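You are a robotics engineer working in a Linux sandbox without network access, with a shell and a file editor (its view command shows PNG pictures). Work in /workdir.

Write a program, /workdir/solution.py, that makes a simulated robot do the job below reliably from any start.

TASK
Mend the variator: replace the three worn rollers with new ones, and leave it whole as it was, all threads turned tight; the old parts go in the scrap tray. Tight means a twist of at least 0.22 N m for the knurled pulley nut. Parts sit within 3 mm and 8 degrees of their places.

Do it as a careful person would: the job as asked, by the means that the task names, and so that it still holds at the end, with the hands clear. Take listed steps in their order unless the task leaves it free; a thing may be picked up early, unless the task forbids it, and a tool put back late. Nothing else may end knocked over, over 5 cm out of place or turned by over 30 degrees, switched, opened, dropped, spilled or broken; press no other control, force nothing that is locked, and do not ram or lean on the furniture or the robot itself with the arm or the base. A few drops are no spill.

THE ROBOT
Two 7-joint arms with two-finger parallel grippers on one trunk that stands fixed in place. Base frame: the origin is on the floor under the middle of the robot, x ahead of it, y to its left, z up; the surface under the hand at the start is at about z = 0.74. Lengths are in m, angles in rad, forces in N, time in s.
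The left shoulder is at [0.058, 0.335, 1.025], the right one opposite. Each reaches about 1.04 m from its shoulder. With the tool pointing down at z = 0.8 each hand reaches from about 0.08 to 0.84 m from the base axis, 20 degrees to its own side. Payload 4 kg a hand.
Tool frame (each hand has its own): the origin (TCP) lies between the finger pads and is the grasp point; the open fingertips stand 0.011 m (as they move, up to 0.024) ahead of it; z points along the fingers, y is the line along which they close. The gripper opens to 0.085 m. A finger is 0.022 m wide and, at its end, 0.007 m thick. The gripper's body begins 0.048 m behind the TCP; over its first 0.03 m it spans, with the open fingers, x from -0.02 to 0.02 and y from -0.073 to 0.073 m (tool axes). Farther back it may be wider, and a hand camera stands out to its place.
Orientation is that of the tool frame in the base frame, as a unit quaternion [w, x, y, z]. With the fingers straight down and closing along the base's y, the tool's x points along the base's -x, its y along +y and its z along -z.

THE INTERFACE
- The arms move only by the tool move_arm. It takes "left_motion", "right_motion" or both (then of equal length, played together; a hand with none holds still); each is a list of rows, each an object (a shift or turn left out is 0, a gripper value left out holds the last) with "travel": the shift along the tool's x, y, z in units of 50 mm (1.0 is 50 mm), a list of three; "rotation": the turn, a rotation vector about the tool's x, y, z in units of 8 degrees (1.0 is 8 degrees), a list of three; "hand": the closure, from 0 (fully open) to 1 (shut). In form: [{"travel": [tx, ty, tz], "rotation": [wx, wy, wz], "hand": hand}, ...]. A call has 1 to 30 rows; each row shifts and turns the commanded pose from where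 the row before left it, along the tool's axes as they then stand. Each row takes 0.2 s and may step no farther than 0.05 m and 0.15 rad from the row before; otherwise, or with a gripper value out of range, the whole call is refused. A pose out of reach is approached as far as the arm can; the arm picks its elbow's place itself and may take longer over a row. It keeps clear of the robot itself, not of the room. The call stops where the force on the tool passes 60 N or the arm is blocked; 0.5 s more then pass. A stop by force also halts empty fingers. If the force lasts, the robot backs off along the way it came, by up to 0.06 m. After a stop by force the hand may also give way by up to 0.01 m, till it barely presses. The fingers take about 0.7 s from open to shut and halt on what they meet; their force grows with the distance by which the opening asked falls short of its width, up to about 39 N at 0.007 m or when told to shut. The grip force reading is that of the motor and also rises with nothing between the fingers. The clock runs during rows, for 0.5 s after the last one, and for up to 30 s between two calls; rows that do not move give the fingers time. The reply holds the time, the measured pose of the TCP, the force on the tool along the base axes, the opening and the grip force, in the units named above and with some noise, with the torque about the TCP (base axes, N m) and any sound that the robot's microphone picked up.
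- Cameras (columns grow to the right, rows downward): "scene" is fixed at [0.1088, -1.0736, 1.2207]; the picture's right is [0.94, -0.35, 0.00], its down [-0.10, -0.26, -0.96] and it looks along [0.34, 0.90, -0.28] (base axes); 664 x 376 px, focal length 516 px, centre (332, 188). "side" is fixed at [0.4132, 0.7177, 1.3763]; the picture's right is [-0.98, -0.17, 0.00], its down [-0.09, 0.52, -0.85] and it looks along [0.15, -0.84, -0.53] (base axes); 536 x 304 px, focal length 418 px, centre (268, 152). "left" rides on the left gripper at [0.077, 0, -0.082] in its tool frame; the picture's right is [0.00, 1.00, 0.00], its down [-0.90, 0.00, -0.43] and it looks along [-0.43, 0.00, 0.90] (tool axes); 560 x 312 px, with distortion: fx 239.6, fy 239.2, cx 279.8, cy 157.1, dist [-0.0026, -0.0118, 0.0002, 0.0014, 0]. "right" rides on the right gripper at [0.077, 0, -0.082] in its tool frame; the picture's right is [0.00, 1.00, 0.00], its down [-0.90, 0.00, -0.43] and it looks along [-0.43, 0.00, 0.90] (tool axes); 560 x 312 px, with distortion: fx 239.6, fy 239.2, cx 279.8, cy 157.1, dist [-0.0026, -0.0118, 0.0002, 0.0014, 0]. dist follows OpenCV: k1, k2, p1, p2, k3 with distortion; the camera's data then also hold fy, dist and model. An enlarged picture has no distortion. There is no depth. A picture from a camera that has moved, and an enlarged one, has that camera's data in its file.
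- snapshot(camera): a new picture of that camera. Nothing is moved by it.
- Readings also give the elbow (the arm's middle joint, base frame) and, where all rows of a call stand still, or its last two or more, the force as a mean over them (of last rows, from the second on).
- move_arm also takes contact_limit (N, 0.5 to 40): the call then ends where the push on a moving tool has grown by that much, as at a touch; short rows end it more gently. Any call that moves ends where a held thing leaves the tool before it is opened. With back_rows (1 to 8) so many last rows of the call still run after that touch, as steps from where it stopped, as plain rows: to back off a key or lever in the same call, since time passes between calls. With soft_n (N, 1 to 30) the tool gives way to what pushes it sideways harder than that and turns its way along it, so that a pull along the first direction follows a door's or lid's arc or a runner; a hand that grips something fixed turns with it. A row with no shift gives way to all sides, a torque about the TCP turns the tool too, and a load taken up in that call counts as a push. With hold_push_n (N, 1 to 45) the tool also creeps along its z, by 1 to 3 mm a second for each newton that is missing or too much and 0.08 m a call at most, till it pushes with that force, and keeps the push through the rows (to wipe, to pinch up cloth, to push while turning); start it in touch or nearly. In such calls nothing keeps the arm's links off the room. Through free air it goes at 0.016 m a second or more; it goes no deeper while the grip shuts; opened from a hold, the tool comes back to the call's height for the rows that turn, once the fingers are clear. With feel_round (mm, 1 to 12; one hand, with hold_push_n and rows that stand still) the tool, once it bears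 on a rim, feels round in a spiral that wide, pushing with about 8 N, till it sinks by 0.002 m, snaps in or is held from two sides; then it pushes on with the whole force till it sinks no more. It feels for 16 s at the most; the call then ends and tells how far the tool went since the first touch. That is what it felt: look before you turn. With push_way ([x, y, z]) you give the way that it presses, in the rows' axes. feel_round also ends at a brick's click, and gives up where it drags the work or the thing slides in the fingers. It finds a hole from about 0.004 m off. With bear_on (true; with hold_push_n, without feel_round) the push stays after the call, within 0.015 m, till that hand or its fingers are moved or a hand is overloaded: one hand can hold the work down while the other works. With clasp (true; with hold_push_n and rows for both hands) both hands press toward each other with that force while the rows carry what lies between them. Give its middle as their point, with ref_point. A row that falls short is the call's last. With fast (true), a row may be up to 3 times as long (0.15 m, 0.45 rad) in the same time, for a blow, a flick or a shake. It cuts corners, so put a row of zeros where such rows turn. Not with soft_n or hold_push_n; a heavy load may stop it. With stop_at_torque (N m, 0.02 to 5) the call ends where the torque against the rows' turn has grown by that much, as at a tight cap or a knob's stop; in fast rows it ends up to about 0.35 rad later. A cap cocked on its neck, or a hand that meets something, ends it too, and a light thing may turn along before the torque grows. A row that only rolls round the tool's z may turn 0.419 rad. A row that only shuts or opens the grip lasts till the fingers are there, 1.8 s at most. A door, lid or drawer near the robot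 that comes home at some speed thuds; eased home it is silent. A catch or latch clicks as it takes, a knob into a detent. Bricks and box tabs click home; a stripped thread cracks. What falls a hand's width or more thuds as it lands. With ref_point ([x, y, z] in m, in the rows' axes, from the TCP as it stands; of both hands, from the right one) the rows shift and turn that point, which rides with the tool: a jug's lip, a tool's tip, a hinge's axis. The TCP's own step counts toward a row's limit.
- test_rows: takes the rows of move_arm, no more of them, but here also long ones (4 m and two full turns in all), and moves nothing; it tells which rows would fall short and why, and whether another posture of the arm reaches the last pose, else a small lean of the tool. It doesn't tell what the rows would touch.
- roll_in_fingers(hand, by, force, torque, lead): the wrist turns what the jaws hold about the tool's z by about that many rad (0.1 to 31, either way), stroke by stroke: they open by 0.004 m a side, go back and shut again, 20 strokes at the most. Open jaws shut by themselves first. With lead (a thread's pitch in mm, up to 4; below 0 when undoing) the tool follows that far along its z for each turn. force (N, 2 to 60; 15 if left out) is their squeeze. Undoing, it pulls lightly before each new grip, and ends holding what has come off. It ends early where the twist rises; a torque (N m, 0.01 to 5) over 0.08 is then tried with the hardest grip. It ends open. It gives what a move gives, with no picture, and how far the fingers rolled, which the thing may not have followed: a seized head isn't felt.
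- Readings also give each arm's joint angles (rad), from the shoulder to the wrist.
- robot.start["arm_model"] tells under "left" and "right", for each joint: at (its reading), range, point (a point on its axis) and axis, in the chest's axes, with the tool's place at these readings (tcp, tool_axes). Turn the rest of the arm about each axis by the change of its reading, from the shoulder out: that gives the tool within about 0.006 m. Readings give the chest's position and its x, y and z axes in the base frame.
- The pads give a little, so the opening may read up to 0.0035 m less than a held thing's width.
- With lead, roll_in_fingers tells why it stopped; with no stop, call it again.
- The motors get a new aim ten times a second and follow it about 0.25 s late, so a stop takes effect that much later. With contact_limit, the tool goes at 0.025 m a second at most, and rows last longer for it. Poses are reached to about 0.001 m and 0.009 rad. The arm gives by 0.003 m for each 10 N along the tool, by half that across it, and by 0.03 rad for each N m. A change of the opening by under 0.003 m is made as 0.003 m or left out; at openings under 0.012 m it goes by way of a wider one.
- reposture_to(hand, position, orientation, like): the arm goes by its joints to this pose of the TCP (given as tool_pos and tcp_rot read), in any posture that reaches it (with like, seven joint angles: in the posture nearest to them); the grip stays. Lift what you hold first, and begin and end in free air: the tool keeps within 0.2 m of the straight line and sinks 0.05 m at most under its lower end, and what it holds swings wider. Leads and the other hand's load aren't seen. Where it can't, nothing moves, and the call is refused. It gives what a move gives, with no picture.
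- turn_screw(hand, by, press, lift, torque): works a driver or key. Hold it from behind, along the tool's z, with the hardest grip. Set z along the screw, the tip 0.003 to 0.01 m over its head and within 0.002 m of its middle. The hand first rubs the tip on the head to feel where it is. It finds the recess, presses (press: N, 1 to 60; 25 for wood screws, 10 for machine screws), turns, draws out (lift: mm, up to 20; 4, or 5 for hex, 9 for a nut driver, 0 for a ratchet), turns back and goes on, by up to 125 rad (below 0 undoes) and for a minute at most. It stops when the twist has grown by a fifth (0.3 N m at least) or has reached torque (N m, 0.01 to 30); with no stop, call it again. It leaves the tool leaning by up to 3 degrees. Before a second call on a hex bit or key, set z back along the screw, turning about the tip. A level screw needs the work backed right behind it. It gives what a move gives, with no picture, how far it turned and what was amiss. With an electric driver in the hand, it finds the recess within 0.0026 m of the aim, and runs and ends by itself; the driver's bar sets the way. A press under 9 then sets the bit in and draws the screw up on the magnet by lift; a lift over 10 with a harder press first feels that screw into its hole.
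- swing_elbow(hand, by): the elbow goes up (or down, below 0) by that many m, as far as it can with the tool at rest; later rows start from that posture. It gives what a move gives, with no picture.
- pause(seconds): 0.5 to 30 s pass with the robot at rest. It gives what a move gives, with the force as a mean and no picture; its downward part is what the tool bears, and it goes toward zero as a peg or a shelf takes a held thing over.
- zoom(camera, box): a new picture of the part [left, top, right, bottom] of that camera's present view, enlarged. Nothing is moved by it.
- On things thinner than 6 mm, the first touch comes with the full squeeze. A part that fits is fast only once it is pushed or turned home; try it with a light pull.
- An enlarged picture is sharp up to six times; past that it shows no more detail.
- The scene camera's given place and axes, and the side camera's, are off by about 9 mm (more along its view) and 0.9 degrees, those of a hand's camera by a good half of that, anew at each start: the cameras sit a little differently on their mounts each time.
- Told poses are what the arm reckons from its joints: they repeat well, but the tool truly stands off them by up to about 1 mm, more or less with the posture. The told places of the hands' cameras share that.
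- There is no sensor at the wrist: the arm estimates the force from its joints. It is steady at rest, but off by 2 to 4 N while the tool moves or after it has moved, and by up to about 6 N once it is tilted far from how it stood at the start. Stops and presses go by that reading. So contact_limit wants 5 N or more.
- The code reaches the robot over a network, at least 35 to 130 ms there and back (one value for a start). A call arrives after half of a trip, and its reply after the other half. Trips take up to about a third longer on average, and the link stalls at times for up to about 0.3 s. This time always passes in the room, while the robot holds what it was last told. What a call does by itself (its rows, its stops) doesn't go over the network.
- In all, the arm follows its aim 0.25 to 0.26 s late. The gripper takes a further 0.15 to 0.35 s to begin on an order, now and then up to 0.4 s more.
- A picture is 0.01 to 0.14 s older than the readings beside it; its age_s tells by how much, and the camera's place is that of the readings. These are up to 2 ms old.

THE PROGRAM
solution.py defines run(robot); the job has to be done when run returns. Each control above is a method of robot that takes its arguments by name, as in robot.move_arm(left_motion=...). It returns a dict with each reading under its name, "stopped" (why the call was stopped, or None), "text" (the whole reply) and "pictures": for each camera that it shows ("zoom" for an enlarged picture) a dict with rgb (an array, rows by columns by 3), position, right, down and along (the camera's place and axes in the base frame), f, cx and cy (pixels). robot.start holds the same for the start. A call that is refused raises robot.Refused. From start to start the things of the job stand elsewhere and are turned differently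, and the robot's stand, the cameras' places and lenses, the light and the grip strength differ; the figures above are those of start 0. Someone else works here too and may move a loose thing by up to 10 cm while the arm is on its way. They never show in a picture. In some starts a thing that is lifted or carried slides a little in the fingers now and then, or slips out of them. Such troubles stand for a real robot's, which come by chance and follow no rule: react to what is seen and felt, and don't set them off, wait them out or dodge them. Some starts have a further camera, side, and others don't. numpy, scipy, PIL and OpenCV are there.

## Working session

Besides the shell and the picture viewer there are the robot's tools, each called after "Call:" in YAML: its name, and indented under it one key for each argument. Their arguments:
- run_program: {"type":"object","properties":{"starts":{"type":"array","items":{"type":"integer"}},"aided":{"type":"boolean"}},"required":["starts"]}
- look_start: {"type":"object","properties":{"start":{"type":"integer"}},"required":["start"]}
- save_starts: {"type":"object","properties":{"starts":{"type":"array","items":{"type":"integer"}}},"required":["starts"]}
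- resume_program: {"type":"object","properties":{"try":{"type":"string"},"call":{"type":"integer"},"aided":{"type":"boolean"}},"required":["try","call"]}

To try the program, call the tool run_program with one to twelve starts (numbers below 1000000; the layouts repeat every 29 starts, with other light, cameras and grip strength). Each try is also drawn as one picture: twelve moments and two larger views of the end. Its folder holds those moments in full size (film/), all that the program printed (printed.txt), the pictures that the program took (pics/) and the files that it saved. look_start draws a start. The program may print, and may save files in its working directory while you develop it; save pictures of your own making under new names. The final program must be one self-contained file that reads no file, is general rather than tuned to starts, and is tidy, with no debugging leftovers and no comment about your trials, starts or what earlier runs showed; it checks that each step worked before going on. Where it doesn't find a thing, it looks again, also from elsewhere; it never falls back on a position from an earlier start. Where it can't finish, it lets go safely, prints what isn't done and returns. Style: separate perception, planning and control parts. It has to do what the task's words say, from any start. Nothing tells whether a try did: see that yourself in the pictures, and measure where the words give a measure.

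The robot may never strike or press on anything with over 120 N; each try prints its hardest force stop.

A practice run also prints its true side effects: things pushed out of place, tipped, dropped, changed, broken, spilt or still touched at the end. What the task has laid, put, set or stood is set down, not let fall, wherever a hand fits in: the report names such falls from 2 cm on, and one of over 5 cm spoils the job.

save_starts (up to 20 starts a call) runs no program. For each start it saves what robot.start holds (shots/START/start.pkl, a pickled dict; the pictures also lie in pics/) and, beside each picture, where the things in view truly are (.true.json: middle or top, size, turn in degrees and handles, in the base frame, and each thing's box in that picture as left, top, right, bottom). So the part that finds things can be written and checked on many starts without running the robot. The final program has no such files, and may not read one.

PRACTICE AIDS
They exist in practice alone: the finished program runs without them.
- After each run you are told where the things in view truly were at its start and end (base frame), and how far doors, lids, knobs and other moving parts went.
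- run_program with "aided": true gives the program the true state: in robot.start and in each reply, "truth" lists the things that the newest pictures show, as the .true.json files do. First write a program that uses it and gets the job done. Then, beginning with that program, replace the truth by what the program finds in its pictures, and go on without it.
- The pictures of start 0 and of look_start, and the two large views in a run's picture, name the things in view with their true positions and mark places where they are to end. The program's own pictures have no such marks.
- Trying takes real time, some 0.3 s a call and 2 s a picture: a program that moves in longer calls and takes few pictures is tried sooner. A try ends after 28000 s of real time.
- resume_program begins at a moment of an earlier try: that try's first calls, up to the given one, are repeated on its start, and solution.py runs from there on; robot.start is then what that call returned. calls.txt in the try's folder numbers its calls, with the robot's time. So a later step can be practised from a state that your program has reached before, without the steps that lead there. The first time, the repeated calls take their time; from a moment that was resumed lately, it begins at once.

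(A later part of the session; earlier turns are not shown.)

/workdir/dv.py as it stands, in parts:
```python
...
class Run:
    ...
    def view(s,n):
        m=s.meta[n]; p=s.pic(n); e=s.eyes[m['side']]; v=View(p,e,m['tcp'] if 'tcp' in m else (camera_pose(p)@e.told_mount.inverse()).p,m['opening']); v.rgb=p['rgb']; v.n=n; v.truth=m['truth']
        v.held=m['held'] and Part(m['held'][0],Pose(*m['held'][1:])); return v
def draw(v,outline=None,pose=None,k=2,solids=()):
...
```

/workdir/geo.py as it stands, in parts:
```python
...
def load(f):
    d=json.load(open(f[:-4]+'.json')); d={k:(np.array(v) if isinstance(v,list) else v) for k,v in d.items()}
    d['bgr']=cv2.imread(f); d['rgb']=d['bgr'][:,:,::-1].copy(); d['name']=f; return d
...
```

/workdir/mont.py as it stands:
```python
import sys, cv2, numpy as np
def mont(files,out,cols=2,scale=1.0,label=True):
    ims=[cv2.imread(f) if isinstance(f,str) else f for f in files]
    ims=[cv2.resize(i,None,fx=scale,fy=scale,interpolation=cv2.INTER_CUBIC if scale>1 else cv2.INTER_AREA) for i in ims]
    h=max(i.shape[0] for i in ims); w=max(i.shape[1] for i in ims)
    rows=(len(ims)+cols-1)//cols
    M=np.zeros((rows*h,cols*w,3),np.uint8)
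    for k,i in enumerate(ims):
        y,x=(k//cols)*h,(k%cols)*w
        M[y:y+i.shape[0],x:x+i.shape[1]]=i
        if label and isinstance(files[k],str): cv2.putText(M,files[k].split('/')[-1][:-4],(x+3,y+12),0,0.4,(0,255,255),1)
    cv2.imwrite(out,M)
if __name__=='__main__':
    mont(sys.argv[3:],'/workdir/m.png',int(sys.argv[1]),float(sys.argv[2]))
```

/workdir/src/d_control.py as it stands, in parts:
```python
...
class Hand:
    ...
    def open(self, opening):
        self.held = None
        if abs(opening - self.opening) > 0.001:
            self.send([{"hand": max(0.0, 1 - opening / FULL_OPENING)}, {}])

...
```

```bash
cd /workdir && cat src/z_dev.py; cat dv.py; cat lg.sh; cat ed.py
```

```text
# ---- development tracing ----
import pickle as _pickle, time as _time, traceback as _tb, functools as _ft
np.set_printoptions(precision=4, suppress=True, linewidth=200)
STOP_AFTER = None
_S = {"t": 0.0, "depth": 0, "truth": {}, "n": 0, "job": None, "views": [], "brief": []}
_LOG = open("log.txt", "w")
EXPERIMENT = None


def _fmt(x):
    if isinstance(x, Pose):
        return f"P({x.p[0]:.4f},{x.p[1]:.4f},{x.p[2]:.4f}|y{np.degrees(x.yaw):.1f} zaxis{np.round(x.R[:, 2], 3)})"
    if isinstance(x, Part):
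        return f"{x.kind}:{_fmt(x.pose)}"
    if isinstance(x, Hand):
        return x.side
    if isinstance(x, Grasp):
        return f"G({_fmt(x.tool)} o{x.opening:.3f} w{x.width:.3f})"
    if isinstance(x, View):
        return f"V{getattr(x, 'number', '?')}"
    if isinstance(x, (float, np.floating)):
        return f"{x:.4f}"
    if isinstance(x, (list, tuple)):
        return "[" + ", ".join(_fmt(v) for v in x[:6]) + "]"
    if callable(x) or isinstance(x, (Job, Planner, Outline, Scene)):
        return "."
    return "mask" if isinstance(x, np.ndarray) and x.size > 50 else str(x)


def _log(*a):
    _LOG.write((f"{_S['t']:6.1f} #{_S['n']:<4d}" + " " * _S["depth"] + " ".join(map(str, a))).replace(" zaxis[0. 0. 1.]", "").replace(" zaxis[ 0.  0. -1.]", "").replace(" -> None", "") + "\n")
    _LOG.flush()
    if a[0] in ("!! TROUBLE", "CRASH", "END"):
        _S["brief"].append(f"{_S['t']:.0f}s " + " ".join(map(str, a)).replace("!! TROUBLE ", "")[-200:])


def _trace(owner, name, enter=True, after=None):
    fn = owner[name] if isinstance(owner, dict) else getattr(owner, name)

    @_ft.wraps(fn)
    def wrapper(*a, **k):
        args = " ".join(s for s in map(_fmt, a) if s != ".")
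        if enter:
            _log(name, args)
        _S["depth"] += 1
        t0 = _time.process_time()
        try:
            out = fn(*a, **k)
        except Trouble as e:
            if not getattr(e, "logged", False):
                _log("!! TROUBLE", name, e)
                e.logged = True
            raise
        finally:
            _S["depth"] -= 1
        if not enter:
            _log(name, args, "->", _fmt(out), after(out, *a) if after else "", f"({_time.process_time() - t0:.1f}s)")
        elif out is not None or after:
            _log(name, "->", _fmt(out), after(out, *a) if after else "")
        if name == STOP_AFTER:
            raise SystemExit
        return out
    if isinstance(owner, dict):
        owner[name] = wrapper
    else:
        setattr(owner, name, wrapper)


_TRUE = {"new roller": "blue roller", "worn roller": "worn roller", "nut": "knurled pulley nut", "plate": "ramp plate"}


def _true(kind, p):
    c = [t for t in _S["truth"].get(_TRUE[kind], [])]
    if not c:
        return ""
    t = min(c, key=lambda t: np.linalg.norm(np.array(t["centre"]) - p))
    dz = {"nut": 0.007, "plate": 0.0085}.get(kind, 0)
    return f"TRUE err_mm {np.round((p + dz * UP - t['centre']) * 1000, 1)} yaw {t['yaw']} tilt {t['tilt']}"


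class _Spy:
    def __init__(self, robot):
        self._r = robot

    def __getattr__(self, name):
        a = getattr(self._r, name)
        if name in ("start", "Refused") or not callable(a):
            return a

        def call(**k):
            r = a(**k)
            _S["n"] += 1
            _S["t"] = r.get("time", _S["t"])
            if "truth" in r:
                _S["truth"] = {}
                for t in r["truth"]:
                    if "centre" in t:
                        _S["truth"].setdefault(t["name"], []).append(t)
            extra = [l for l in r["text"].split("\n") if name != "zoom"
                     and not l.startswith(("left_", "right_", "chest", "time", "truth")) and "joints allow" not in l and "as much as was asked" not in l]
            if extra:
                _log("  >>", name, extra)
            if name == "zoom":
                _S["last_pic"] = r["pictures"]["zoom"]
            return r
        return call


_look = Hand.look


def _look2(self, *a, **k):
    v = _look(self, *a, **k)
    v.number = _S["n"]
    _S["views"].append(dict(n=_S["n"], tcp=self.told.p, side=self.side, opening=self.opening, held=self.held and (self.held.kind, self.held.pose.p, self.held.pose.R),
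                            error=(self.eye.error.p, self.eye.error.R), fingers=self.eye.fingers.p, cal=self.eye.calibrated, truth=_S["truth"]))
    return v


Hand.look = _look2
_h = lambda out, h, *a: f"at {_fmt(h.tool)} tw{h.twist:.2f}/{h.reach.twist(h.tool):.2f} o{h.opening:.4f} F{h.readings[h.side + '_contact_force']}"
for _n in [n for n in vars(Job) if not n.startswith("_") and n not in ("run", "renewed", "over_axis", "missing", "next_step", "step_with", "undone", "forget")]:
    _trace(Job, _n)
_trace(Hand, "travel", False, _h)
_play, _arrive = Hand.play, Hand.arrive


def _play2(self, poses, **k):
    out = _play(self, poses, **k)
    _S.setdefault("errs", []).append(np.round(poses[-1].local(self.tool.p) * 1000, 1) if poses else None)
    return out


def _arrive2(self, goal, *a):
    _S["errs"] = []
    _arrive(self, goal, *a)
    _log("arrive", _fmt(goal), "errs", *_S["errs"])


INJECT = {}
HELPER = False
_send, _play3 = Hand.send, _play2


def _play4(self, poses, **k):
    if INJECT and self.held and not k:
        rng = _S.setdefault("rng", np.random.default_rng(int(abs(self.robot.start["right_tool_pos"][0]) * 1e4) + INJECT["seed"]))
        if not hasattr(self.held, "doom"):
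            self.held.doom = rng.random() < INJECT[self.held.kind] and _S.get("drops", 0) < INJECT["most"] and (0.1 if rng.random() < 0.8 else 9)
        near = [i for i, p in enumerate(poses[:27]) if apart(p.p, _S["job"].scene.variator.p) < self.held.doom]
        if near and len(poses) > 8:
            _S["drop_row"], _S["drops"] = int(rng.choice(near)), _S.get("drops", 0) + 1
    return _play3(self, poses, **k)


def _send2(self, rows, **k):
    i = _S.pop("drop_row", None)
    if i is not None:
        rows = rows[:i + 3]
        rows[i]["hand"] = 1 - (self.opening + 0.012) / FULL_OPENING
        self.robot.move_arm(**{self.side + "_motion": rows})
        self.robot.pause(seconds=2)
        t = _S["truth"].get(_TRUE[self.held.kind], [])
        _log("DROP", self.held.kind, "row", i, "variator", _S["job"].scene.variator.p, [(x["centre"], x["tilt"]) for x in t])
        rows, k = [{"hand": 1.0}, {}], {}
    return _send(self, rows, **k)


Hand.play, Hand.arrive, Hand.send = _play4, _arrive2, _send2
for _n in ("grip", "spin", "straighten", "feel_in", "press_and_turn", "pull"):
    _trace(Hand, _n, False, _h)
_trace(Hand, "touch", False, lambda o, h, g, *a: f"err_mm {np.round(g.local(h.tool.p) * 1000, 1)} F{h.readings[h.side + '_contact_force']}")
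_G = globals()
_trace(_G, "spot_variator", False)
_trace(_G, "sight_variator", False, lambda o, v, ol, g: f"agree {agreement([v], ol, o):.2f}")
_trace(_G, "calibrate", False, lambda o, vs, ol, ss: f"eye {vs[0].eye.error.p * 1000} {rotation_vector(vs[0].eye.error.R)} " + _true("nut", o[0].p + NUT_SEAT * UP))
_trace(_G, "on_axis", False, lambda o, v, k, s: f"agree {agreement([v], FLAT_OUTLINES[k], o):.2f} " + _true(k, o.p) if o else "")
_trace(_G, "locate", False, lambda o, p, *a: _true(p.kind, o.p) if o else "")
_trace(_G, "locate_again", False, lambda o, p, *a: _true(p.kind, o.p) if o else "")
_trace(_G, "locate_held", False, lambda o, p, v: _true(p.kind, v.tool(o.p)) if o else "")
_trace(_G, "slot_contents", False)
_trace(_G, "sight_fingers", False)
_trace(_G, "spot_plate", False)
_trace(_G, "match_plate", False, lambda o, vs, *a: f"agree {agreement(vs, PLATE_OUTLINE, o):.2f} " + _true("plate", o.p) if o else "")
_trace(_G, "spot_drum", False, lambda o, vs, k, *a: _true(k, o.p) if o else "")
_trace(Scene, "note_in_place", False)
_trace(_G, "looks_free", False)
_trace(Scene, "note", False, lambda o, s, v, *a: f"tray {_fmt(s.tray)} leaflet {s.leaflet and _fmt(s.leaflet.pose(-s.leaflet.half * [1, 0, 1]))} " + " ".join(f"{p.kind[0:3]}{np.round(p.pose.p[:2], 3)}" for p in s.parts))
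_run, _init = run, Job.__init__


def _init2(self, robot):
    _init(self, robot)
    _S["job"] = self


Job.__init__ = _init2


def run(robot):
    try:
        (EXPERIMENT or _run)(_Spy(robot))
        _log("END")
    except SystemExit:
        _log("STOPPED EARLY")
    except Exception:
        _log("CRASH", _tb.format_exc())
    job = _S["job"]
    s = job.scene
    cv2.imwrite("map.png", np.stack([s.bare, s.seen, s.cradles], -1).astype(np.uint8) * 255)
    _pickle.dump(dict(views=_S["views"], eyes={h.side: dict(mount=(h.eye.told_mount.p, h.eye.told_mount.R), colour=h.eye.bench_colour, f=h.eye.f, centre=h.eye.centre, size=h.eye.size) for h in job.hands},
                      variator=s.variator and (s.variator.p, s.variator.R)), open("views.pkl", "wb"))
    print("; ".join(_S["brief"][:4] + _S["brief"][4:][-2:]))
# offline access to the views of a dev run
import pickle, json, sys
from mont import mont
exec(open('/workdir/src/a_geom.py').read()+open('/workdir/src/b_percep.py').read()+open('/workdir/src/c_plan.py').read())
np.set_printoptions(precision=4,suppress=True,linewidth=170)
class Run:
    def __init__(s,d):
        s.d='/workdir/runs/'+d; s.k=pickle.load(open(s.d+'/views.pkl','rb')); s.meta={v['n']:v for v in s.k['views']}
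        s.eyes={}
        import glob; s.files=dict(zip([v['n'] for v in s.k['views']],sorted(glob.glob(s.d+'/pics/*_zoom.png'),key=lambda f:int(f.split('/')[-1].split('_')[0]))))
        for side,e in s.k['eyes'].items():
            eye=Eye.__new__(Eye); eye.told_mount=Pose(*e['mount']); eye.bench_colour=e['colour']; eye.f=e['f']; eye.centre=e['centre']; eye.size=e['size']; eye.calibrated=True
            last=[v for v in s.k['views'] if v['side']==side][-1]; eye.error=Pose(*last['error']); eye.fingers=Pose(last.get('fingers',[0,0,0])); s.eyes[side]=eye
        s.variator=Pose(*s.k['variator']) if s.k['variator'] else None
    def pic(s,n):
        j=json.load(open(s.files[n][:-3]+'json')); j=j.get('camera',j)
        p={k:(np.array(v) if isinstance(v,list) else v) for k,v in j.items()}; p['rgb']=cv2.imread(s.files[n])[...,::-1]; return p
    def view(s,n):
        m=s.meta[n]; p=s.pic(n); e=s.eyes[m['side']]; v=View(p,e,m['tcp'] if 'tcp' in m else (camera_pose(p)@e.told_mount.inverse()).p,m['opening']); v.rgb=p['rgb']; v.n=n; v.truth=m['truth']
        v.held=m['held'] and Part(m['held'][0],Pose(*m['held'][1:])); return v
def draw(v,outline=None,pose=None,k=2,solids=()):
    im=cv2.resize(v.rgb[...,::-1].copy(),None,fx=k,fy=k,interpolation=cv2.INTER_CUBIC)
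    if outline is not None:
        e=find_edges(v,outline,pose,3); px=v.project(pose(e[0])); err=((px-e[1])*e[2]).sum(1)
        tol=max(1.0,0.0004/v.pixel_size(pose.p))
        for p,g,x in zip(px,e[3],err): cv2.circle(im,tuple(((p+.5)*k-.5).round().astype(int).tolist()),1,(0,255,0) if g and abs(x)<tol else (0,0,255) if g else (255,0,255),-1)
    for so in solids: cv2.polylines(im,[cv2.convexHull(((v.project(so.corners())+.5)*k-.5).round().astype(np.int32))],True,(0,255,255),1)
    cv2.putText(im,str(v.n),(3,14),0,.5,(0,255,255),1)
    return im
#!/bin/bash
# lg.sh run from to [pattern]
awk -v a=$2 -v b=$3 '$1+0>=a && $1+0<=b' runs/$1/log.txt | grep -E "${4:-.}" | sed -E 's/ zaxis\[[^]]*\]//g; s/ \([0-9.]+s\)//; s/  +/ /g; s/ left//; s/0\.([0-9]{3})/.\1/g' | cut -c1-${W:-170}
def sub(path, old, new, count=1):
    path='/workdir/src/'+path; s=open(path).read()
    assert old in s, (path, old[:60])
    open(path,'w').write(s.replace(old,new,count))
def between(path, a, b, new):
    path='/workdir/src/'+path; s=open(path).read(); i=s.index(a); j=s.index(b,i) if b else len(s)
    open(path,'w').write(s[:i]+new+s[j:])
B,C,D,J,A,Z='b_percep.py','c_plan.py','d_control.py','e_job.py','a_geom.py','z_dev.py'
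```

```bash
cd /workdir && for s in 0 1 27 5; do echo "=== $s"; grep -E "DROP|TROUBLE|spot_drum|  locate |END" runs/023_start$s/log.txt | sed -E 's/  +/ /g' | cut -c1-230 | head -40; done
```

```text
=== 0
 329.0 #82 DROP plate row 4 variator [0.6594 0.0602 0.7394] [([0.697, 0.215, 0.748], 180)]
 330.6 #83 !! TROUBLE travel the plate slipped out of the fingers
 349.9 #95 locate plate:P(0.6664,0.0603,0.8081|y-29.7 zaxis[0.268 0.026 0.963]) [V93, V95] 0.7394 (0.7s)
 349.9 #95 !! TROUBLE measure the plate is not where it was
 367.8 #105 locate plate:P(0.6667,0.0602,0.8085|y-33.2 zaxis[0.271 0.033 0.962]) [V103, V105] 0.7394 (0.6s)
 367.8 #105 !! TROUBLE measure the plate is not where it was
 413.1 #129 DROP worn roller row 6 variator [0.6594 0.0602 0.7394] [([0.66, 0.022, 0.801], 0), ([0.695, -0.028, 0.749], 90), ([0.627, 0.079, 0.801], 0)]
 415.0 #130 !! TROUBLE travel the worn roller slipped out of the fingers
 421.6 #135 spot_drum [V133, V135] worn roller mask 0.7394 (0.9s)
 432.8 #144 locate worn roller:P(0.6946,-0.0272,0.7509|y0.0) [V142, V144] 0.7394 -> P(0.6951,-0.0280,0.7484|y0.0) TRUE err_mm [ 0.1 -0. -0.6] yaw -89.0 tilt 90 (0.3s)
 471.9 #164 locate worn roller:P(0.6951,-0.0280,0.7484|y0.0) [V162, V164] 0.7394 -> P(0.6956,-0.0280,0.7484|y0.0) TRUE err_mm [ 0.6 -0. -0.6] yaw -89.0 tilt 90 (0.3s)
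 476.4 #167 !! TROUBLE take the worn roller has been moved
 485.3 #171 !! TROUBLE measure the worn roller is not where it was
 492.6 #178 locate worn roller:P(0.7575,-0.0315,0.7509|y0.0) [V176, V178] 0.7394 -> P(0.7554,-0.0304,0.7484|y0.0) TRUE err_mm [-0.6 -0.4 -0.6] yaw -89.0 tilt 90 (0.3s)
 584.2 #238 locate new roller:P(0.5478,0.0827,0.7509|y0.0) [V236, V238] 0.7394 -> P(0.5503,0.0816,0.7509|y160.8 zaxis[-0.944 0.329 0. ]) TRUE err_mm [-0.7 0.6 -0.1] yaw 71.0 tilt 0 (0.3s)
 624.3 #262 locate new roller:P(0.4141,-0.1597,0.7509|y0.0) [V260, V262] 0.7394 -> P(0.4173,-0.1566,0.7509|y-103.2 zaxis[-0.229 -0.973 0. ]) TRUE err_mm [-0.7 0.4 -0.1] yaw -13.0 tilt 0 (0.3s)
 641.9 #270 DROP new roller row 13 variator [0.6594 0.0602 0.7394] [([0.692, 0.079, 0.801], 0), ([0.798, -0.014, 0.751], 0), ([0.627, 0.079, 0.802], 153)]
 643.4 #271 !! TROUBLE travel the new roller slipped out of the fingers
 649.8 #276 spot_drum [V274, V276] new roller mask 0.7394 -> P(0.6270,0.0792,0.8004|y146.0 zaxis[0.506 0.861 0.046]) TRUE err_mm [-0. 0.2 -1.6] yaw 151.0 tilt 153 (0.4s)
 662.3 #287 locate new roller:P(0.7985,-0.0133,0.7509|y0.0) [V285, V287] 0.7394 -> P(0.7976,-0.0137,0.7509|y81.7 zaxis[0.145 0.989 0. ]) TRUE err_mm [-0.4 0.3 -0.1] yaw 172.0 tilt 0 (0.3s)
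 681.4 #296 DROP new roller row 10 variator [0.6594 0.0602 0.7394] [([0.692, 0.079, 0.801], 0), ([0.662, 0.022, 0.804], 106), ([0.627, 0.079, 0.802], 153)]
 682.8 #297 !! TROUBLE travel the new roller slipped out of the fingers
 689.1 #302 spot_drum [V300, V302] new roller mask 0.7394 -> P(0.6611,0.0218,0.8023|y-1.0 zaxis[-0.732 -0.003 0.682]) TRUE err_mm [-0.9 -0.2 -1.7] yaw 149.0 tilt 106 (0.4s)
 696.5 #309 locate new roller:P(0.6611,0.0218,0.8023|y-1.0 zaxis[-0.732 -0.003 0.682]) [V307, V309] 0.7394 -> P(0.6613,0.0224,0.8020|y11.4 zaxis[-0.717 0.004 0.697]) TRUE err_mm [-0.7 0.4 -2. ] yaw 149.0 tilt 106 (0.3s)
 696.5 #309 !! TROUBLE take_anyhow the new roller cannot be gripped
 704.3 #313 spot_drum [V311, V313] new roller mask 0.7394 -> P(0.6609,0.0217,0.8013|y-9.0 zaxis[-0.727 -0.006 0.686]) TRUE err_mm [-1.1 -0.3 -2.7] yaw 149.0 tilt 106 (0.4s)
 711.7 #320 locate new roller:P(0.6609,0.0217,0.8013|y-9.0 zaxis[-0.727 -0.006 0.686]) [V318, V320] 0.7394 -> P(0.6614,0.0222,0.8026|y-1.5 zaxis[-0.716 0.003 0.698]) TRUE err_mm [-0.6 0.2 -1.4] yaw 149.0 tilt 106 (0.3s)
 711.7 #320 !! TROUBLE take_anyhow the new roller cannot be gripped
 719.4 #324 spot_drum [V322, V324] new roller mask 0.7394 -> P(0.6613,0.0217,0.8018|y-0.3 zaxis[-0.73 -0.001 0.684]) TRUE err_mm [-0.7 -0.3 -2.2] yaw 149.0 tilt 106 (0.5s)
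 726.6 #331 locate new roller:P(0.6613,0.0217,0.8018|y-0.3 zaxis[-0.73 -0.001 0.684]) [V329, V331] 0.7394 -> P(0.6613,0.0225,0.8022|y6.2 zaxis[-0.719 0.003 0.695]) TRUE err_mm [-0.7 0.5 -1.8] yaw 149.0 tilt 106 (0.3s)
 726.6 #331 !! TROUBLE take_anyhow the new roller cannot be gripped
 734.5 #335 spot_drum [V333, V335] new roller mask 0.7394 -> P(0.6613,0.0221,0.8023|y1.5 zaxis[-0.731 -0.003 0.683]) TRUE err_mm [-0.7 0.1 -1.7] yaw 149.0 tilt 106 (0.4s)
 741.8 #342 locate new roller:P(0.6613,0.0221,0.8023|y1.5 zaxis[-0.731 -0.003 0.683]) [V340, V342] 0.7394 -> P(0.6614,0.0223,0.8029|y1.1 zaxis[-0.714 0.004 0.7 ]) TRUE err_mm [-0.6 0.3 -1.1] yaw 149.0 tilt 106 (0.3s)
 741.8 #342 !! TROUBLE take_anyhow the new roller cannot be gripped
 748.3 #343 END
=== 1
 391.4 #117 DROP worn roller row 5 variator [0.6099 0.1102 0.7398] [([0.61, 0.073, 0.801], 12), ([0.493, -0.164, 0.749], 90)]
 392.7 #118 !! TROUBLE travel the worn roller slipped out of the fingers
 399.4 #123 spot_drum [V121, V123] worn roller mask 0.7398 (0.0s)
 418.8 #138 locate worn roller:P(0.4910,-0.1636,0.7513|y0.0) [V136, V138] 0.7398 -> P(0.4931,-0.1644,0.7488|y0.0) TRUE err_mm [ 0.1 -0.4 -0.2] yaw -4.0 tilt 90 (0.3s)
 468.1 #168 DROP worn roller row 3 variator [0.6099 0.1102 0.7398] [([0.544, -0.017, 0.752], 61), ([0.62, -0.154, 0.753], 90)]
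 469.6 #169 !! TROUBLE travel the worn roller slipped out of the fingers
 476.5 #174 spot_drum [V172, V174] worn roller mask 0.7398 (0.4s)
 486.2 #183 locate worn roller:P(0.5406,-0.0180,0.7513|y0.0) [V181, V183] 0.7398 -> P(0.5442,-0.0172,0.7513|y49.5 zaxis[0.649 0.761 0. ]) TRUE err_mm [ 0.2 -0.2 -0.7] yaw -40.0 tilt 61 (0.3s)
 522.1 #209 locate new roller:P(0.5233,0.0630,0.7513|y0.0) [V207, V209] 0.7398 -> P(0.5217,0.0625,0.7513|y-156.3 zaxis[-0.916 -0.402 0. ]) TRUE err_mm [-0.3 -0.5 0.3] yaw -66.0 tilt 22 (0.3s)
 554.3 #232 locate new roller:P(0.4840,0.1120,0.7513|y65.2 zaxis[-0.924 0.383 -0.007]) [V230, V232] 0.7398 -> P(0.4856,0.1153,0.7513|y157.3 zaxis[-0.922 0.386 0. ]) TRUE err_mm [-0.4 0.3 -0.7] yaw -112.0 tilt 35 (0.3s)
 574.6 #242 DROP new roller row 24 variator [0.6099 0.1102 0.7398] [([0.465, -0.079, 0.751], 0), ([0.725, 0.151, 0.751], 0), ([0.634, 0.149, 0.803], 125)]
 576.2 #243 !! TROUBLE travel the new roller slipped out of the fingers
 582.4 #248 spot_drum [V246, V248] new roller mask 0.7398 -> P(0.6345,0.1491,0.8035|y-0.1 zaxis[-0.291 0.496 0.818]) TRUE err_mm [0.5 0.1 0.5] yaw 32.0 tilt 125 (0.4s)
 589.9 #255 locate new roller:P(0.6345,0.1491,0.8035|y-0.1 zaxis[-0.291 0.496 0.818]) [V253, V255] 0.7398 -> P(0.6339,0.1492,0.8025|y3.5 zaxis[-0.287 0.498 0.819]) TRUE err_mm [-0.1 0.2 -0.5] yaw 32.0 tilt 125 (0.3s)
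 589.9 #255 !! TROUBLE take_anyhow the new roller cannot be gripped
 598.4 #259 spot_drum [V257, V259] new roller mask 0.7398 -> P(0.6344,0.1494,0.8029|y-2.0 zaxis[-0.287 0.497 0.819]) TRUE err_mm [ 0.4 0.4 -0.1] yaw 32.0 tilt 125 (0.4s)
 605.9 #266 locate new roller:P(0.6344,0.1494,0.8029|y-2.0 zaxis[-0.287 0.497 0.819]) [V264, V266] 0.7398 -> P(0.6339,0.1492,0.8026|y24.1 zaxis[-0.282 0.502 0.818]) TRUE err_mm [-0.1 0.2 -0.4] yaw 32.0 tilt 125 (0.2s)
 605.9 #266 !! TROUBLE take_anyhow the new roller cannot be gripped
 614.2 #270 spot_drum [V268, V270] new roller mask 0.7398 -> P(0.6345,0.1491,0.8039|y6.4 zaxis[-0.29 0.494 0.82 ]) TRUE err_mm [0.5 0.1 0.9] yaw 32.0 tilt 125 (0.4s)
 621.7 #277 locate new roller:P(0.6345,0.1491,0.8039|y6.4 zaxis[-0.29 0.494 0.82 ]) [V275, V277] 0.7398 -> P(0.6340,0.1491,0.8033|y-2.6 zaxis[-0.284 0.498 0.819]) TRUE err_mm [0. 0.1 0.3] yaw 32.0 tilt 125 (0.3s)
 621.7 #277 !! TROUBLE take_anyhow the new roller cannot be gripped
 630.1 #281 spot_drum [V279, V281] new roller mask 0.7398 -> P(0.6345,0.1494,0.8030|y8.5 zaxis[-0.29 0.495 0.819]) TRUE err_mm [0.5 0.4 0. ] yaw 32.0 tilt 125 (0.4s)
 637.8 #288 locate new roller:P(0.6345,0.1494,0.8030|y8.5 zaxis[-0.29 0.495 0.819]) [V286, V288] 0.7398 -> P(0.6339,0.1493,0.8031|y5.1 zaxis[-0.284 0.499 0.819]) TRUE err_mm [-0.1 0.3 0.1] yaw 32.0 tilt 125 (0.3s)
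 637.8 #288 !! TROUBLE take_anyhow the new roller cannot be gripped
 646.3 #292 spot_drum [V290, V292] new roller mask 0.7398 -> P(0.6345,0.1493,0.8037|y6.9 zaxis[-0.289 0.495 0.819]) TRUE err_mm [0.5 0.3 0.7] yaw 32.0 tilt 125 (0.4s)
 653.8 #299 locate new roller:P(0.6345,0.1493,0.8037|y6.9 zaxis[-0.289 0.495 0.819]) [V297, V299] 0.7398 -> P(0.6341,0.1492,0.8029|y18.9 zaxis[-0.282 0.495 0.822]) TRUE err_mm [ 0.1 0.2 -0.1] yaw 32.0 tilt 125 (0.3s)
 653.8 #299 !! TROUBLE take_anyhow the new roller cannot be gripped
 662.3 #303 spot_drum [V301, V303] new roller mask 0.7398 -> P(0.6344,0.1491,0.8038|y5.6 zaxis[-0.286 0.495 0.821]) TRUE err_mm [0.4 0.1 0.8] yaw 32.0 tilt 125 (0.4s)
 669.8 #310 locate new roller:P(0.6344,0.1491,0.8038|y5.6 zaxis[-0.286 0.495 0.821]) [V308, V310] 0.7398 -> P(0.6341,0.1491,0.8030|y-11.4 zaxis[-0.286 0.5 0.817]) TRUE err_mm [ 0.1 0.1 -0. ] yaw 32.0 tilt 125 (0.3s)
 669.8 #310 !! TROUBLE take_anyhow the new roller cannot be gripped
 678.3 #314 spot_drum [V312, V314] new roller mask 0.7398 -> P(0.6345,0.1498,0.8026|y-1.0 zaxis[-0.29 0.496 0.818]) TRUE err_mm [ 0.5 0.8 -0.4] yaw 32.0 tilt 125 (0.4s)
 685.9 #321 locate new roller:P(0.6345,0.1498,0.8026|y-1.0 zaxis[-0.29 0.496 0.818]) [V319, V321] 0.7398 -> P(0.6340,0.1489,0.8032|y5.8 zaxis[-0.282 0.497 0.821]) TRUE err_mm [-0. -0.1 0.2] yaw 32.0 tilt 125 (0.3s)
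 685.9 #321 !! TROUBLE take_anyhow the new roller cannot be gripped
 694.5 #325 spot_drum [V323, V325] new roller mask 0.7398 -> P(0.6344,0.1494,0.8026|y14.4 zaxis[-0.287 0.495 0.82 ]) TRUE err_mm [ 0.4 0.4 -0.4] yaw 32.0 tilt 125 (0.4s)
 702.1 #332 locate new roller:P(0.6344,0.1494,0.8026|y14.4 zaxis[-0.287 0.495 0.82 ]) [V330, V332] 0.7398 -> P(0.6340,0.1490,0.8031|y-1.8 zaxis[-0.285 0.498 0.819]) TRUE err_mm [-0. -0. 0.1] yaw 32.0 tilt 125 (0.3s)
 702.1 #332 !! TROUBLE take_anyhow the new roller cannot be gripped
 708.6 #333 END
=== 27
 280.0 #59 DROP nut row 0 variator [0.6594 0.1594 0.7399] [([0.66, 0.19, 0.831], 30)]
 281.6 #60 !! TROUBLE travel the nut slipped out of the fingers
 287.9 #65 spot_drum [V63, V65] nut mask 0.7399 -> P(0.6588,0.1863,0.8251|y-3.6 zaxis[0.112 0.499 0.859]) TRUE err_mm [-1.2 -3.7 1.1] yaw -78.0 tilt 30 (0.5s)
 295.5 #72 locate nut:P(0.6588,0.1863,0.8251|y-3.6 zaxis[0.112 0.499 0.859]) [V70, V72] 0.7399 -> P(0.6590,0.1861,0.8242|y-10.7 zaxis[0.113 0.492 0.863]) TRUE err_mm [-1. -3.9 0.2] yaw -78.0 tilt 30 (0.3s)
 340.2 #97 DROP plate row 4 variator [0.6594 0.1594 0.7399] [([0.553, 0.096, 0.757], 9)]
 341.8 #98 !! TROUBLE travel the plate slipped out of the fingers
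 374.7 #119 DROP worn roller row 6 variator [0.6594 0.1594 0.7399] [([0.66, 0.122, 0.801], 0), ([0.681, 0.051, 0.752], 7), ([0.627, 0.179, 0.801], 0)]
 376.1 #120 !! TROUBLE travel the worn roller slipped out of the fingers
 382.6 #125 spot_drum [V123, V125] worn roller mask 0.7399 (1.0s)
 393.0 #134 locate worn roller:P(0.6785,0.0540,0.7514|y0.0) [V132, V134] 0.7399 (0.2s)
 393.0 #134 !! TROUBLE measure the worn roller is not where it was
 398.5 #138 spot_drum [V136, V138] worn roller mask 0.7399 (1.2s)
 427.8 #156 !! TROUBLE find_missing a worn roller cannot be found
 435.5 #160 spot_drum [V158, V160] worn roller mask 0.7399 (1.0s)
 445.9 #169 locate worn roller:P(0.6774,0.0469,0.7514|y0.0) [V167, V169] 0.7399 -> P(0.6806,0.0500,0.7514|y-83.1 zaxis[ 0.12 -0.993 0. ]) TRUE err_mm [-0.4 -1. -0.6] yaw 7.0 tilt 7 (0.3s)
 445.9 #169 !! TROUBLE take_anyhow the worn roller cannot be gripped
 453.1 #173 spot_drum [V171, V173] worn roller mask 0.7399 (1.0s)
 477.0 #191 !! TROUBLE find_missing a worn roller cannot be found
 484.3 #195 spot_drum [V193, V195] worn roller mask 0.7399 (1.4s)
 494.8 #204 locate worn roller:P(0.6775,0.0499,0.7514|y0.0) [V202, V204] 0.7399 (0.3s)
 494.8 #204 !! TROUBLE measure the worn roller is not where it was
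 500.3 #208 spot_drum [V206, V208] worn roller mask 0.7399 (1.5s)
 522.4 #225 !! TROUBLE measure the worn roller is not where it was
 527.5 #229 spot_drum [V227, V229] worn roller mask 0.7399 (1.4s)
 556.0 #250 locate worn roller:P(0.6771,0.0502,0.7514|y0.0) [V248, V250] 0.7399 (0.2s)
 556.0 #250 !! TROUBLE measure the worn roller is not where it was
 562.2 #254 spot_drum [V252, V254] worn roller mask 0.7399 (1.3s)
 597.8 #276 !! TROUBLE find_missing a worn roller cannot be found
 605.3 #280 spot_drum [V278, V280] worn roller mask 0.7399 (1.4s)
 616.3 #289 locate worn roller:P(0.6772,0.0486,0.7514|y0.0) [V287, V289] 0.7399 (0.2s)
 616.3 #289 !! TROUBLE measure the worn roller is not where it was
 622.0 #293 spot_drum [V291, V293] worn roller mask 0.7399 (1.4s)
 646.3 #311 !! TROUBLE find_missing a worn roller cannot be found
 653.8 #315 spot_drum [V313, V315] worn roller mask 0.7399 (1.3s)
 664.0 #324 locate worn roller:P(0.6772,0.0474,0.7514|y0.0) [V322, V324] 0.7399 (0.3s)
 664.0 #324 !! TROUBLE measure the worn roller is not where it was
 668.9 #328 spot_drum [V326, V328] worn roller mask 0.7399 (1.5s)
 696.9 #346 !! TROUBLE find_missing a worn roller cannot be found
 703.8 #350 spot_drum [V348, V350] worn roller mask 0.7399 (1.4s)
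 714.4 #359 locate worn roller:P(0.6774,0.0476,0.7514|y0.0) [V357, V359] 0.7399 -> P(0.6807,0.0500,0.7514|y96.4 zaxis[-0.112 0.994 0. ]) TRUE err_mm [-0.3 -1. -0.6] yaw 7.0 tilt 7 (0.3s)
=== 5
 329.7 #80 DROP plate row 3 variator [0.6099 0.11 0.7401] [([0.587, 0.191, 0.793], 57)]
 331.3 #81 !! TROUBLE travel the plate slipped out of the fingers
 347.2 #93 locate plate:P(0.6146,0.1075,0.8060|y-31.2 zaxis[ 0.011 -0.136 0.991]) [V91, V93] 0.7401 (0.6s)
 347.2 #93 !! TROUBLE measure the plate is not where it was
 368.4 #105 locate plate:P(0.6113,0.1052,0.8066|y5.6 zaxis[ 0.004 -0.133 0.991]) [V103, V105] 0.7401 (0.6s)
 368.4 #105 !! TROUBLE measure the plate is not where it was
 392.3 #119 locate plate:P(0.5848,0.1837,0.7861|y-13.5 zaxis[0.13 0.807 0.577]) [V117, V119] 0.7401 -> P(0.5854,0.1843,0.7886|y-13.0 zaxis[0.129 0.833 0.539]) TRUE err_mm [-1.6 -6.7 4.1] yaw -113.0 tilt 57 (0.7s)
 445.2 #149 DROP worn roller row 8 variator [0.6099 0.11 0.7401] [([0.61, 0.072, 0.801], 0), ([0.652, -0.013, 0.749], 90), ([0.577, 0.129, 0.801], 0)]
 446.7 #150 !! TROUBLE travel the worn roller slipped out of the fingers
 453.3 #155 spot_drum [V153, V155] worn roller mask 0.7401 (0.7s)
 463.5 #164 locate worn roller:P(0.6523,-0.0124,0.7516|y0.0) [V162, V164] 0.7401 -> P(0.6521,-0.0128,0.7491|y0.0) TRUE err_mm [0.1 0.2 0.1] yaw -26.0 tilt 90 (0.3s)
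 513.6 #192 DROP worn roller row 13 variator [0.6099 0.11 0.7401] [([0.61, 0.072, 0.801], 0), ([0.623, -0.09, 0.756], 0)]
 515.0 #193 !! TROUBLE travel the worn roller slipped out of the fingers
 522.2 #198 spot_drum [V196, V198] worn roller mask 0.7401 (1.4s)
 566.0 #228 locate new roller:P(0.4803,0.0767,0.7516|y0.0) [V226, V228] 0.7401 -> P(0.4810,0.0772,0.7516|y145.2 zaxis[-0.822 0.57 0. ]) TRUE err_mm [-0. 0.2 0.6] yaw 55.0 tilt 0 (0.3s)
 582.6 #236 DROP new roller row 6 variator [0.6099 0.11 0.7401] [([0.563, 0.252, 0.751], 0), ([0.169, 0.45, 0.744], 87), ([0.689, 0.008, 0.751], 0)]
 584.6 #237 !! TROUBLE travel the new roller slipped out of the fingers
 590.8 #242 spot_drum [V240, V242] new roller mask 0.7401 (0.0s)
 620.9 #260 !! TROUBLE find_missing a new roller cannot be found
 628.2 #264 spot_drum [V262, V264] new roller mask 0.7401 (0.0s)
 658.4 #282 !! TROUBLE find_missing a new roller cannot be found
 664.8 #286 spot_drum [V284, V286] new roller mask 0.7401 (0.0s)
 690.7 #304 !! TROUBLE find_missing a new roller cannot be found
 697.8 #308 spot_drum [V306, V308] new roller mask 0.7401 (0.0s)
 738.6 #332 !! TROUBLE find_missing a new roller cannot be found
 745.8 #336 spot_drum [V334, V336] new roller mask 0.7401 (0.0s)
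 774.0 #354 !! TROUBLE find_missing a new roller cannot be found
 780.4 #358 spot_drum [V356, V358] new roller mask 0.7401 (0.0s)
 811.8 #380 !! TROUBLE find_missing a new roller cannot be found
 818.2 #384 spot_drum [V382, V384] new roller mask 0.7401 (0.0s)
 844.1 #402 !! TROUBLE find_missing a new roller cannot be found
 851.2 #406 spot_drum [V404, V406] new roller mask 0.7401 (0.0s)
 881.4 #426 !! TROUBLE find_missing a new roller cannot be found
 886.2 #427 END
```

```bash
cd /workdir && cat > v_.py <<'E'
from dv import *
ims=[]
for r,ns in (('023_start0',(307,309)),('023_start1',(253,255)),('023_start27',(167,169)),('023_start0',(93,95))):
    R=Run(r)
    for n in ns: ims.append(draw(R.view(n),k=1))
mont(ims,'m.png',4)
E
python3 v_.py
```

```text
(no output)
```

View /workdir/m.png

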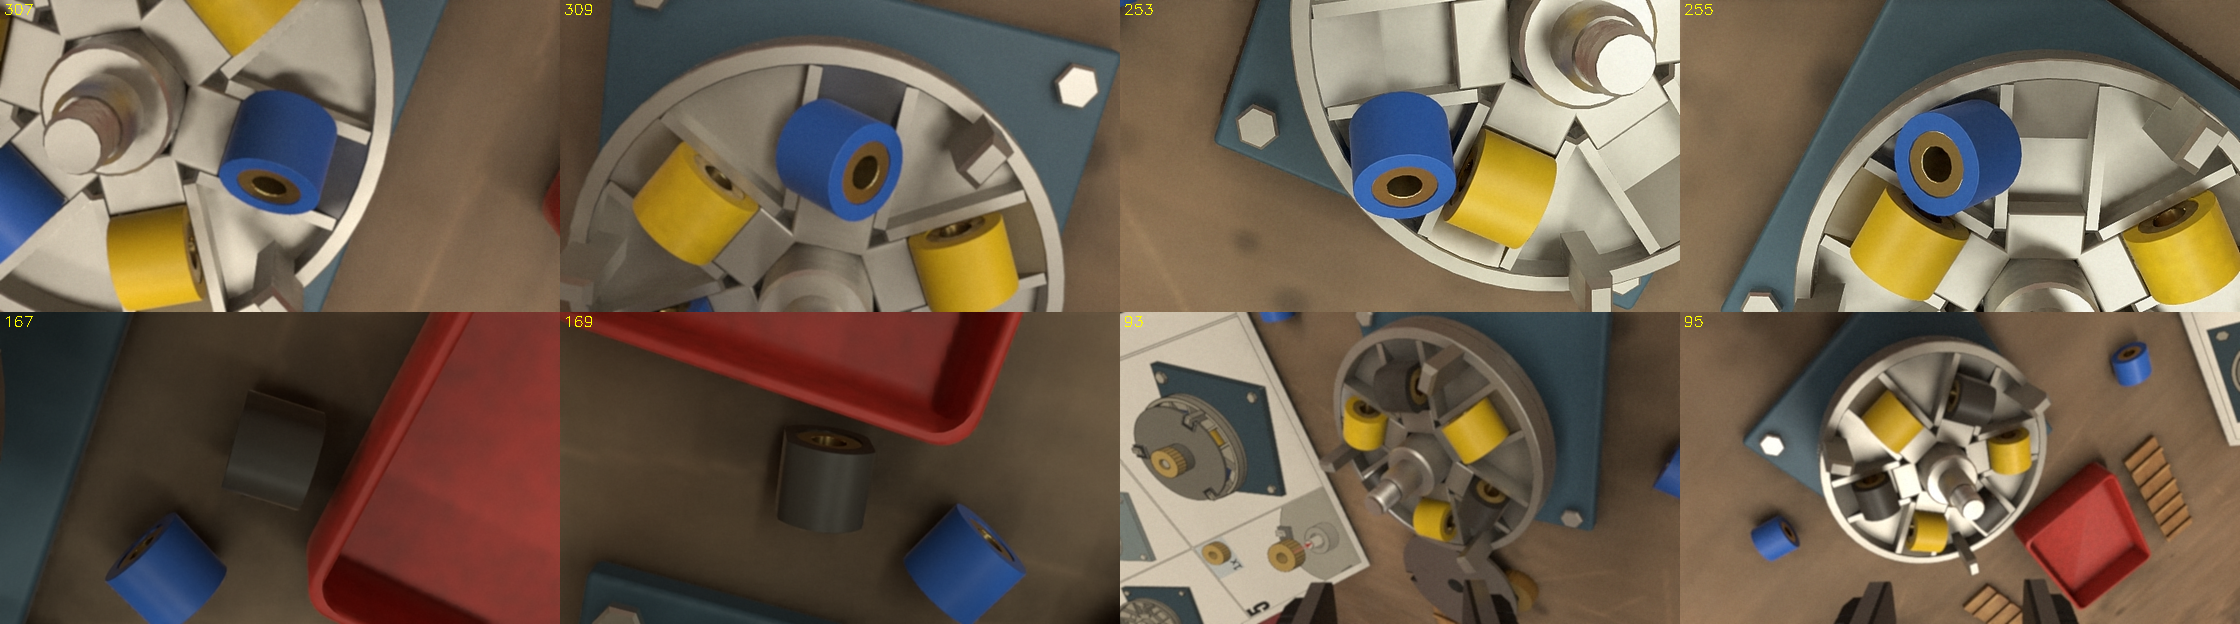

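```bash
cd /workdir && ls runs/023_start5 runs/023_start38 | head -30; for r in 023_start5 023_start38 023_start22 023_start2; do echo == $r; grep -E "DROP" runs/$r/log.txt | sed -E 's/  +/ /g' | cut -c1-200; for f in runs/$r/*.txt runs/$r/*.json; do case $f in *log.txt|*calls.txt) ;; *) echo "-- $f"; head -c 600 $f;; esac; done; done; python3 - <<'E'
import json
j=json.load(open('/workdir/shots/5/pics/000_scene.true.json'))
for t in (j if isinstance(j,list) else j.get('things',j)): print(str(t)[:260])
E
```

```text
runs/023_start38:
calls.txt
film
film.png
log.txt
map.png
pics
printed.txt
solution.py
views.pkl

runs/023_start5:
calls.txt
film
film.png
log.txt
map.png
pics
printed.txt
solution.py
views.pkl
== 023_start5
 329.7 #80 DROP plate row 3 variator [0.6099 0.11 0.7401] [([0.587, 0.191, 0.793], 57)]
 445.2 #149 DROP worn roller row 8 variator [0.6099 0.11 0.7401] [([0.61, 0.072, 0.801], 0), ([0.652, -0.013, 0.749], 90), ([0.577, 0.129, 0.801], 0)]
 513.6 #192 DROP worn roller row 13 variator [0.6099 0.11 0.7401] [([0.61, 0.072, 0.801], 0), ([0.623, -0.09, 0.756], 0)]
 582.6 #236 DROP new roller row 6 variator [0.6099 0.11 0.7401] [([0.563, 0.252, 0.751], 0), ([0.169, 0.45, 0.744], 87), ([0.689, 0.008, 0.751], 0)]
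-- runs/023_start5/printed.txt
Not done: the new rollers are not all in; the ramp plate is off; the nut is not tight. Reason: a new roller cannot be found.
331s travel the plate slipped out of the fingers; 347s measure the plate is not where it was; 368s measure the plate is not where it was; 447s travel the worn roller slipped out of the fingers; 881s find_missing a new roller cannot be found; 886s END
-- runs/023_start5/*.json
== 023_start38
 287.3 #62 DROP nut row 2 variator [0.61 0.0609 0.7403] [([0.553, 0.208, 0.747], 180)]
 485.7 #185 DROP new roller row 18 variator [0.61 0.0609 0.7403] [([0.714, 0.113, 0.751], 0), ([0.489, -0.019, 0.752], 86), ([0.684, -0.028, 0.751], 0)]
 524.9 #212 DROP new roller row 9 variator [0.61 0.0609 0.7403] [([0.714, 0.113, 0.751], 0), ([0.17, -0.274, 0.745], 28), ([0.684, -0.028, 0.751], 0)]
-- runs/023_start38/printed.txt
Not done: the new rollers are not all in; the worn rollers are not all in the tray; the ramp plate is off; the nut is not tight. Reason: a new roller cannot be found.
289s travel the nut slipped out of the fingers; 352s travel the worn roller slipped out of the fingers; 487s travel the new roller slipped out of the fingers; 526s travel the new roller slipped out of the fingers; 843s find_missing a new roller cannot be found; 848s END
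-- runs/023_start38/*.json
== 023_start22
 451.6 #155 DROP new roller row 11 variator [0.6095 0.0601 0.7399] [([0.746, 0.074, 0.751], 0), ([0.407, -0.159, 0.749], 90), ([0.694, 0.124, 0.751], 72)]
-- runs/023_start22/printed.txt
Not done: the new rollers are not all in; the ramp plate is off; the nut is not tight. Reason: a new roller cannot be found.
453s travel the new roller slipped out of the fingers; 527s travel the new roller slipped out of the fingers; 570s find_missing a new roller cannot be found; 601s find_missing a new roller cannot be found; 900s find_missing a new roller cannot be found; 905s END
-- runs/023_start22/*.json
== 023_start2
 518.4 #194 DROP new roller row 7 variator [0.6092 0.1096 0.7388] [([0.642, 0.129, 0.801], 60), ([0.578, 0.129, 0.801], 0), ([0.618, 0.025, 0.751], 23)]
 580.8 #231 DROP new roller row 5 variator [0.6092 0.1096 0.7388] [([0.642, 0.129, 0.801], 60), ([0.578, 0.129, 0.801], 0), ([0.071, -0.842, 0.012], 167)]
-- runs/023_start2/printed.txt
Not done: the new rollers are not all in; the ramp plate is off; the nut is not tight. Reason: a new roller cannot be found.
520s travel the new roller slipped out of the fingers; 583s travel the new roller slipped out of the fingers; 616s find_missing a new roller cannot be found; 664s find_missing a new roller cannot be found; 896s find_missing a new roller cannot be found; 898s END
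-- runs/023_start2/*.json
{'name': 'blue roller', 'centre': [0.563, 0.252, 0.751], 'size': [0.023, 0.018, 0.023], 'yaw': 104.0, 'tilt': 0, 'foot_top_z': [0.74, 0.763], 'box': [298, 206, 310, 219]}
{'name': 'blue roller', 'centre': [0.481, 0.077, 0.751], 'size': [0.023, 0.018, 0.023], 'yaw': 55.0, 'tilt': 0, 'foot_top_z': [0.74, 0.763], 'box': [272, 257, 286, 272]}
{'name': 'blue roller', 'centre': [0.689, 0.008, 0.751], 'size': [0.023, 0.018, 0.023], 'yaw': 85.0, 'tilt': 0, 'foot_top_z': [0.74, 0.763], 'box': [396, 261, 410, 276]}
{'name': 'yellow roller', 'centre': [0.577, 0.091, 0.801], 'size': [0.023, 0.018, 0.023], 'yaw': -150.0, 'tilt': 0, 'foot_top_z': [0.79, 0.813], 'box': [321, 227, 334, 235]}
{'name': 'ramp plate', 'centre': [0.611, 0.11, 0.822], 'size': [0.114, 0.115, 0.017], 'yaw': -90.0, 'tilt': 0, 'foot_top_z': [0.814, 0.831], 'box': [313, 200, 375, 232]}
{'name': 'knurled pulley nut', 'centre': [0.61, 0.11, 0.838], 'size': [0.034, 0.034, 0.014], 'yaw': -90.0, 'tilt': 0, 'foot_top_z': [0.831, 0.845], 'box': [334, 196, 353, 212]}
{'name': 'worn roller', 'centre': [0.61, 0.072, 0.801], 'size': [0.023, 0.018, 0.023], 'yaw': -90.0, 'tilt': 0, 'foot_top_z': [0.79, 0.813], 'box': [344, 231, 356, 238]}
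{'name': 'worn roller', 'centre': [0.577, 0.129, 0.801], 'size': [0.023, 0.018, 0.023], 'yaw': 150.0, 'tilt': 0, 'foot_top_z': [0.79, 0.813]}
{'name': 'scrap tray', 'top': [0.643, -0.098, 0.744], 'size': [0.124, 0.084], 'yaw': -89.0}
{'name': 'roller cradle', 'centre': [0.68, 0.33, 0.745], 'size': [0.14, 0.032, 0.01], 'yaw': -90.0, 'tilt': 0, 'foot_top_z': [0.74, 0.75], 'box': [332, 180, 361, 202]}
{'name': 'roller cradle', 'centre': [0.54, -0.11, 0.745], 'size': [0.14, 0.032, 0.01], 'yaw': -90.0, 'tilt': 0, 'foot_top_z': [0.74, 0.75], 'box': [318, 301, 364, 372]}
{'name': 'scrap tray', 'centre': [0.643, -0.098, 0.754], 'size': [0.13, 0.09, 0.028], 'yaw': -89.0, 'tilt': 0, 'foot_top_z': [0.74, 0.768], 'box': [361, 275, 447, 350]}
{'name': 'roller cradle', 'centre': [0.73, -0.11, 0.745], 'size': [0.14, 0.032, 0.01], 'yaw': -90.0, 'tilt': 0, 'foot_top_z': [0.74, 0.75], 'box': [428, 282, 488, 345]}head: cannot open 'runs/023_start5/*.json' for reading: No such file or directory
head: cannot open 'runs/023_start38/*.json' for reading: No such file or directory
head: cannot open 'runs/023_start22/*.json' for reading: No such file or directory
head: cannot open 'runs/023_start2/*.json' for reading: No such file or directory
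```

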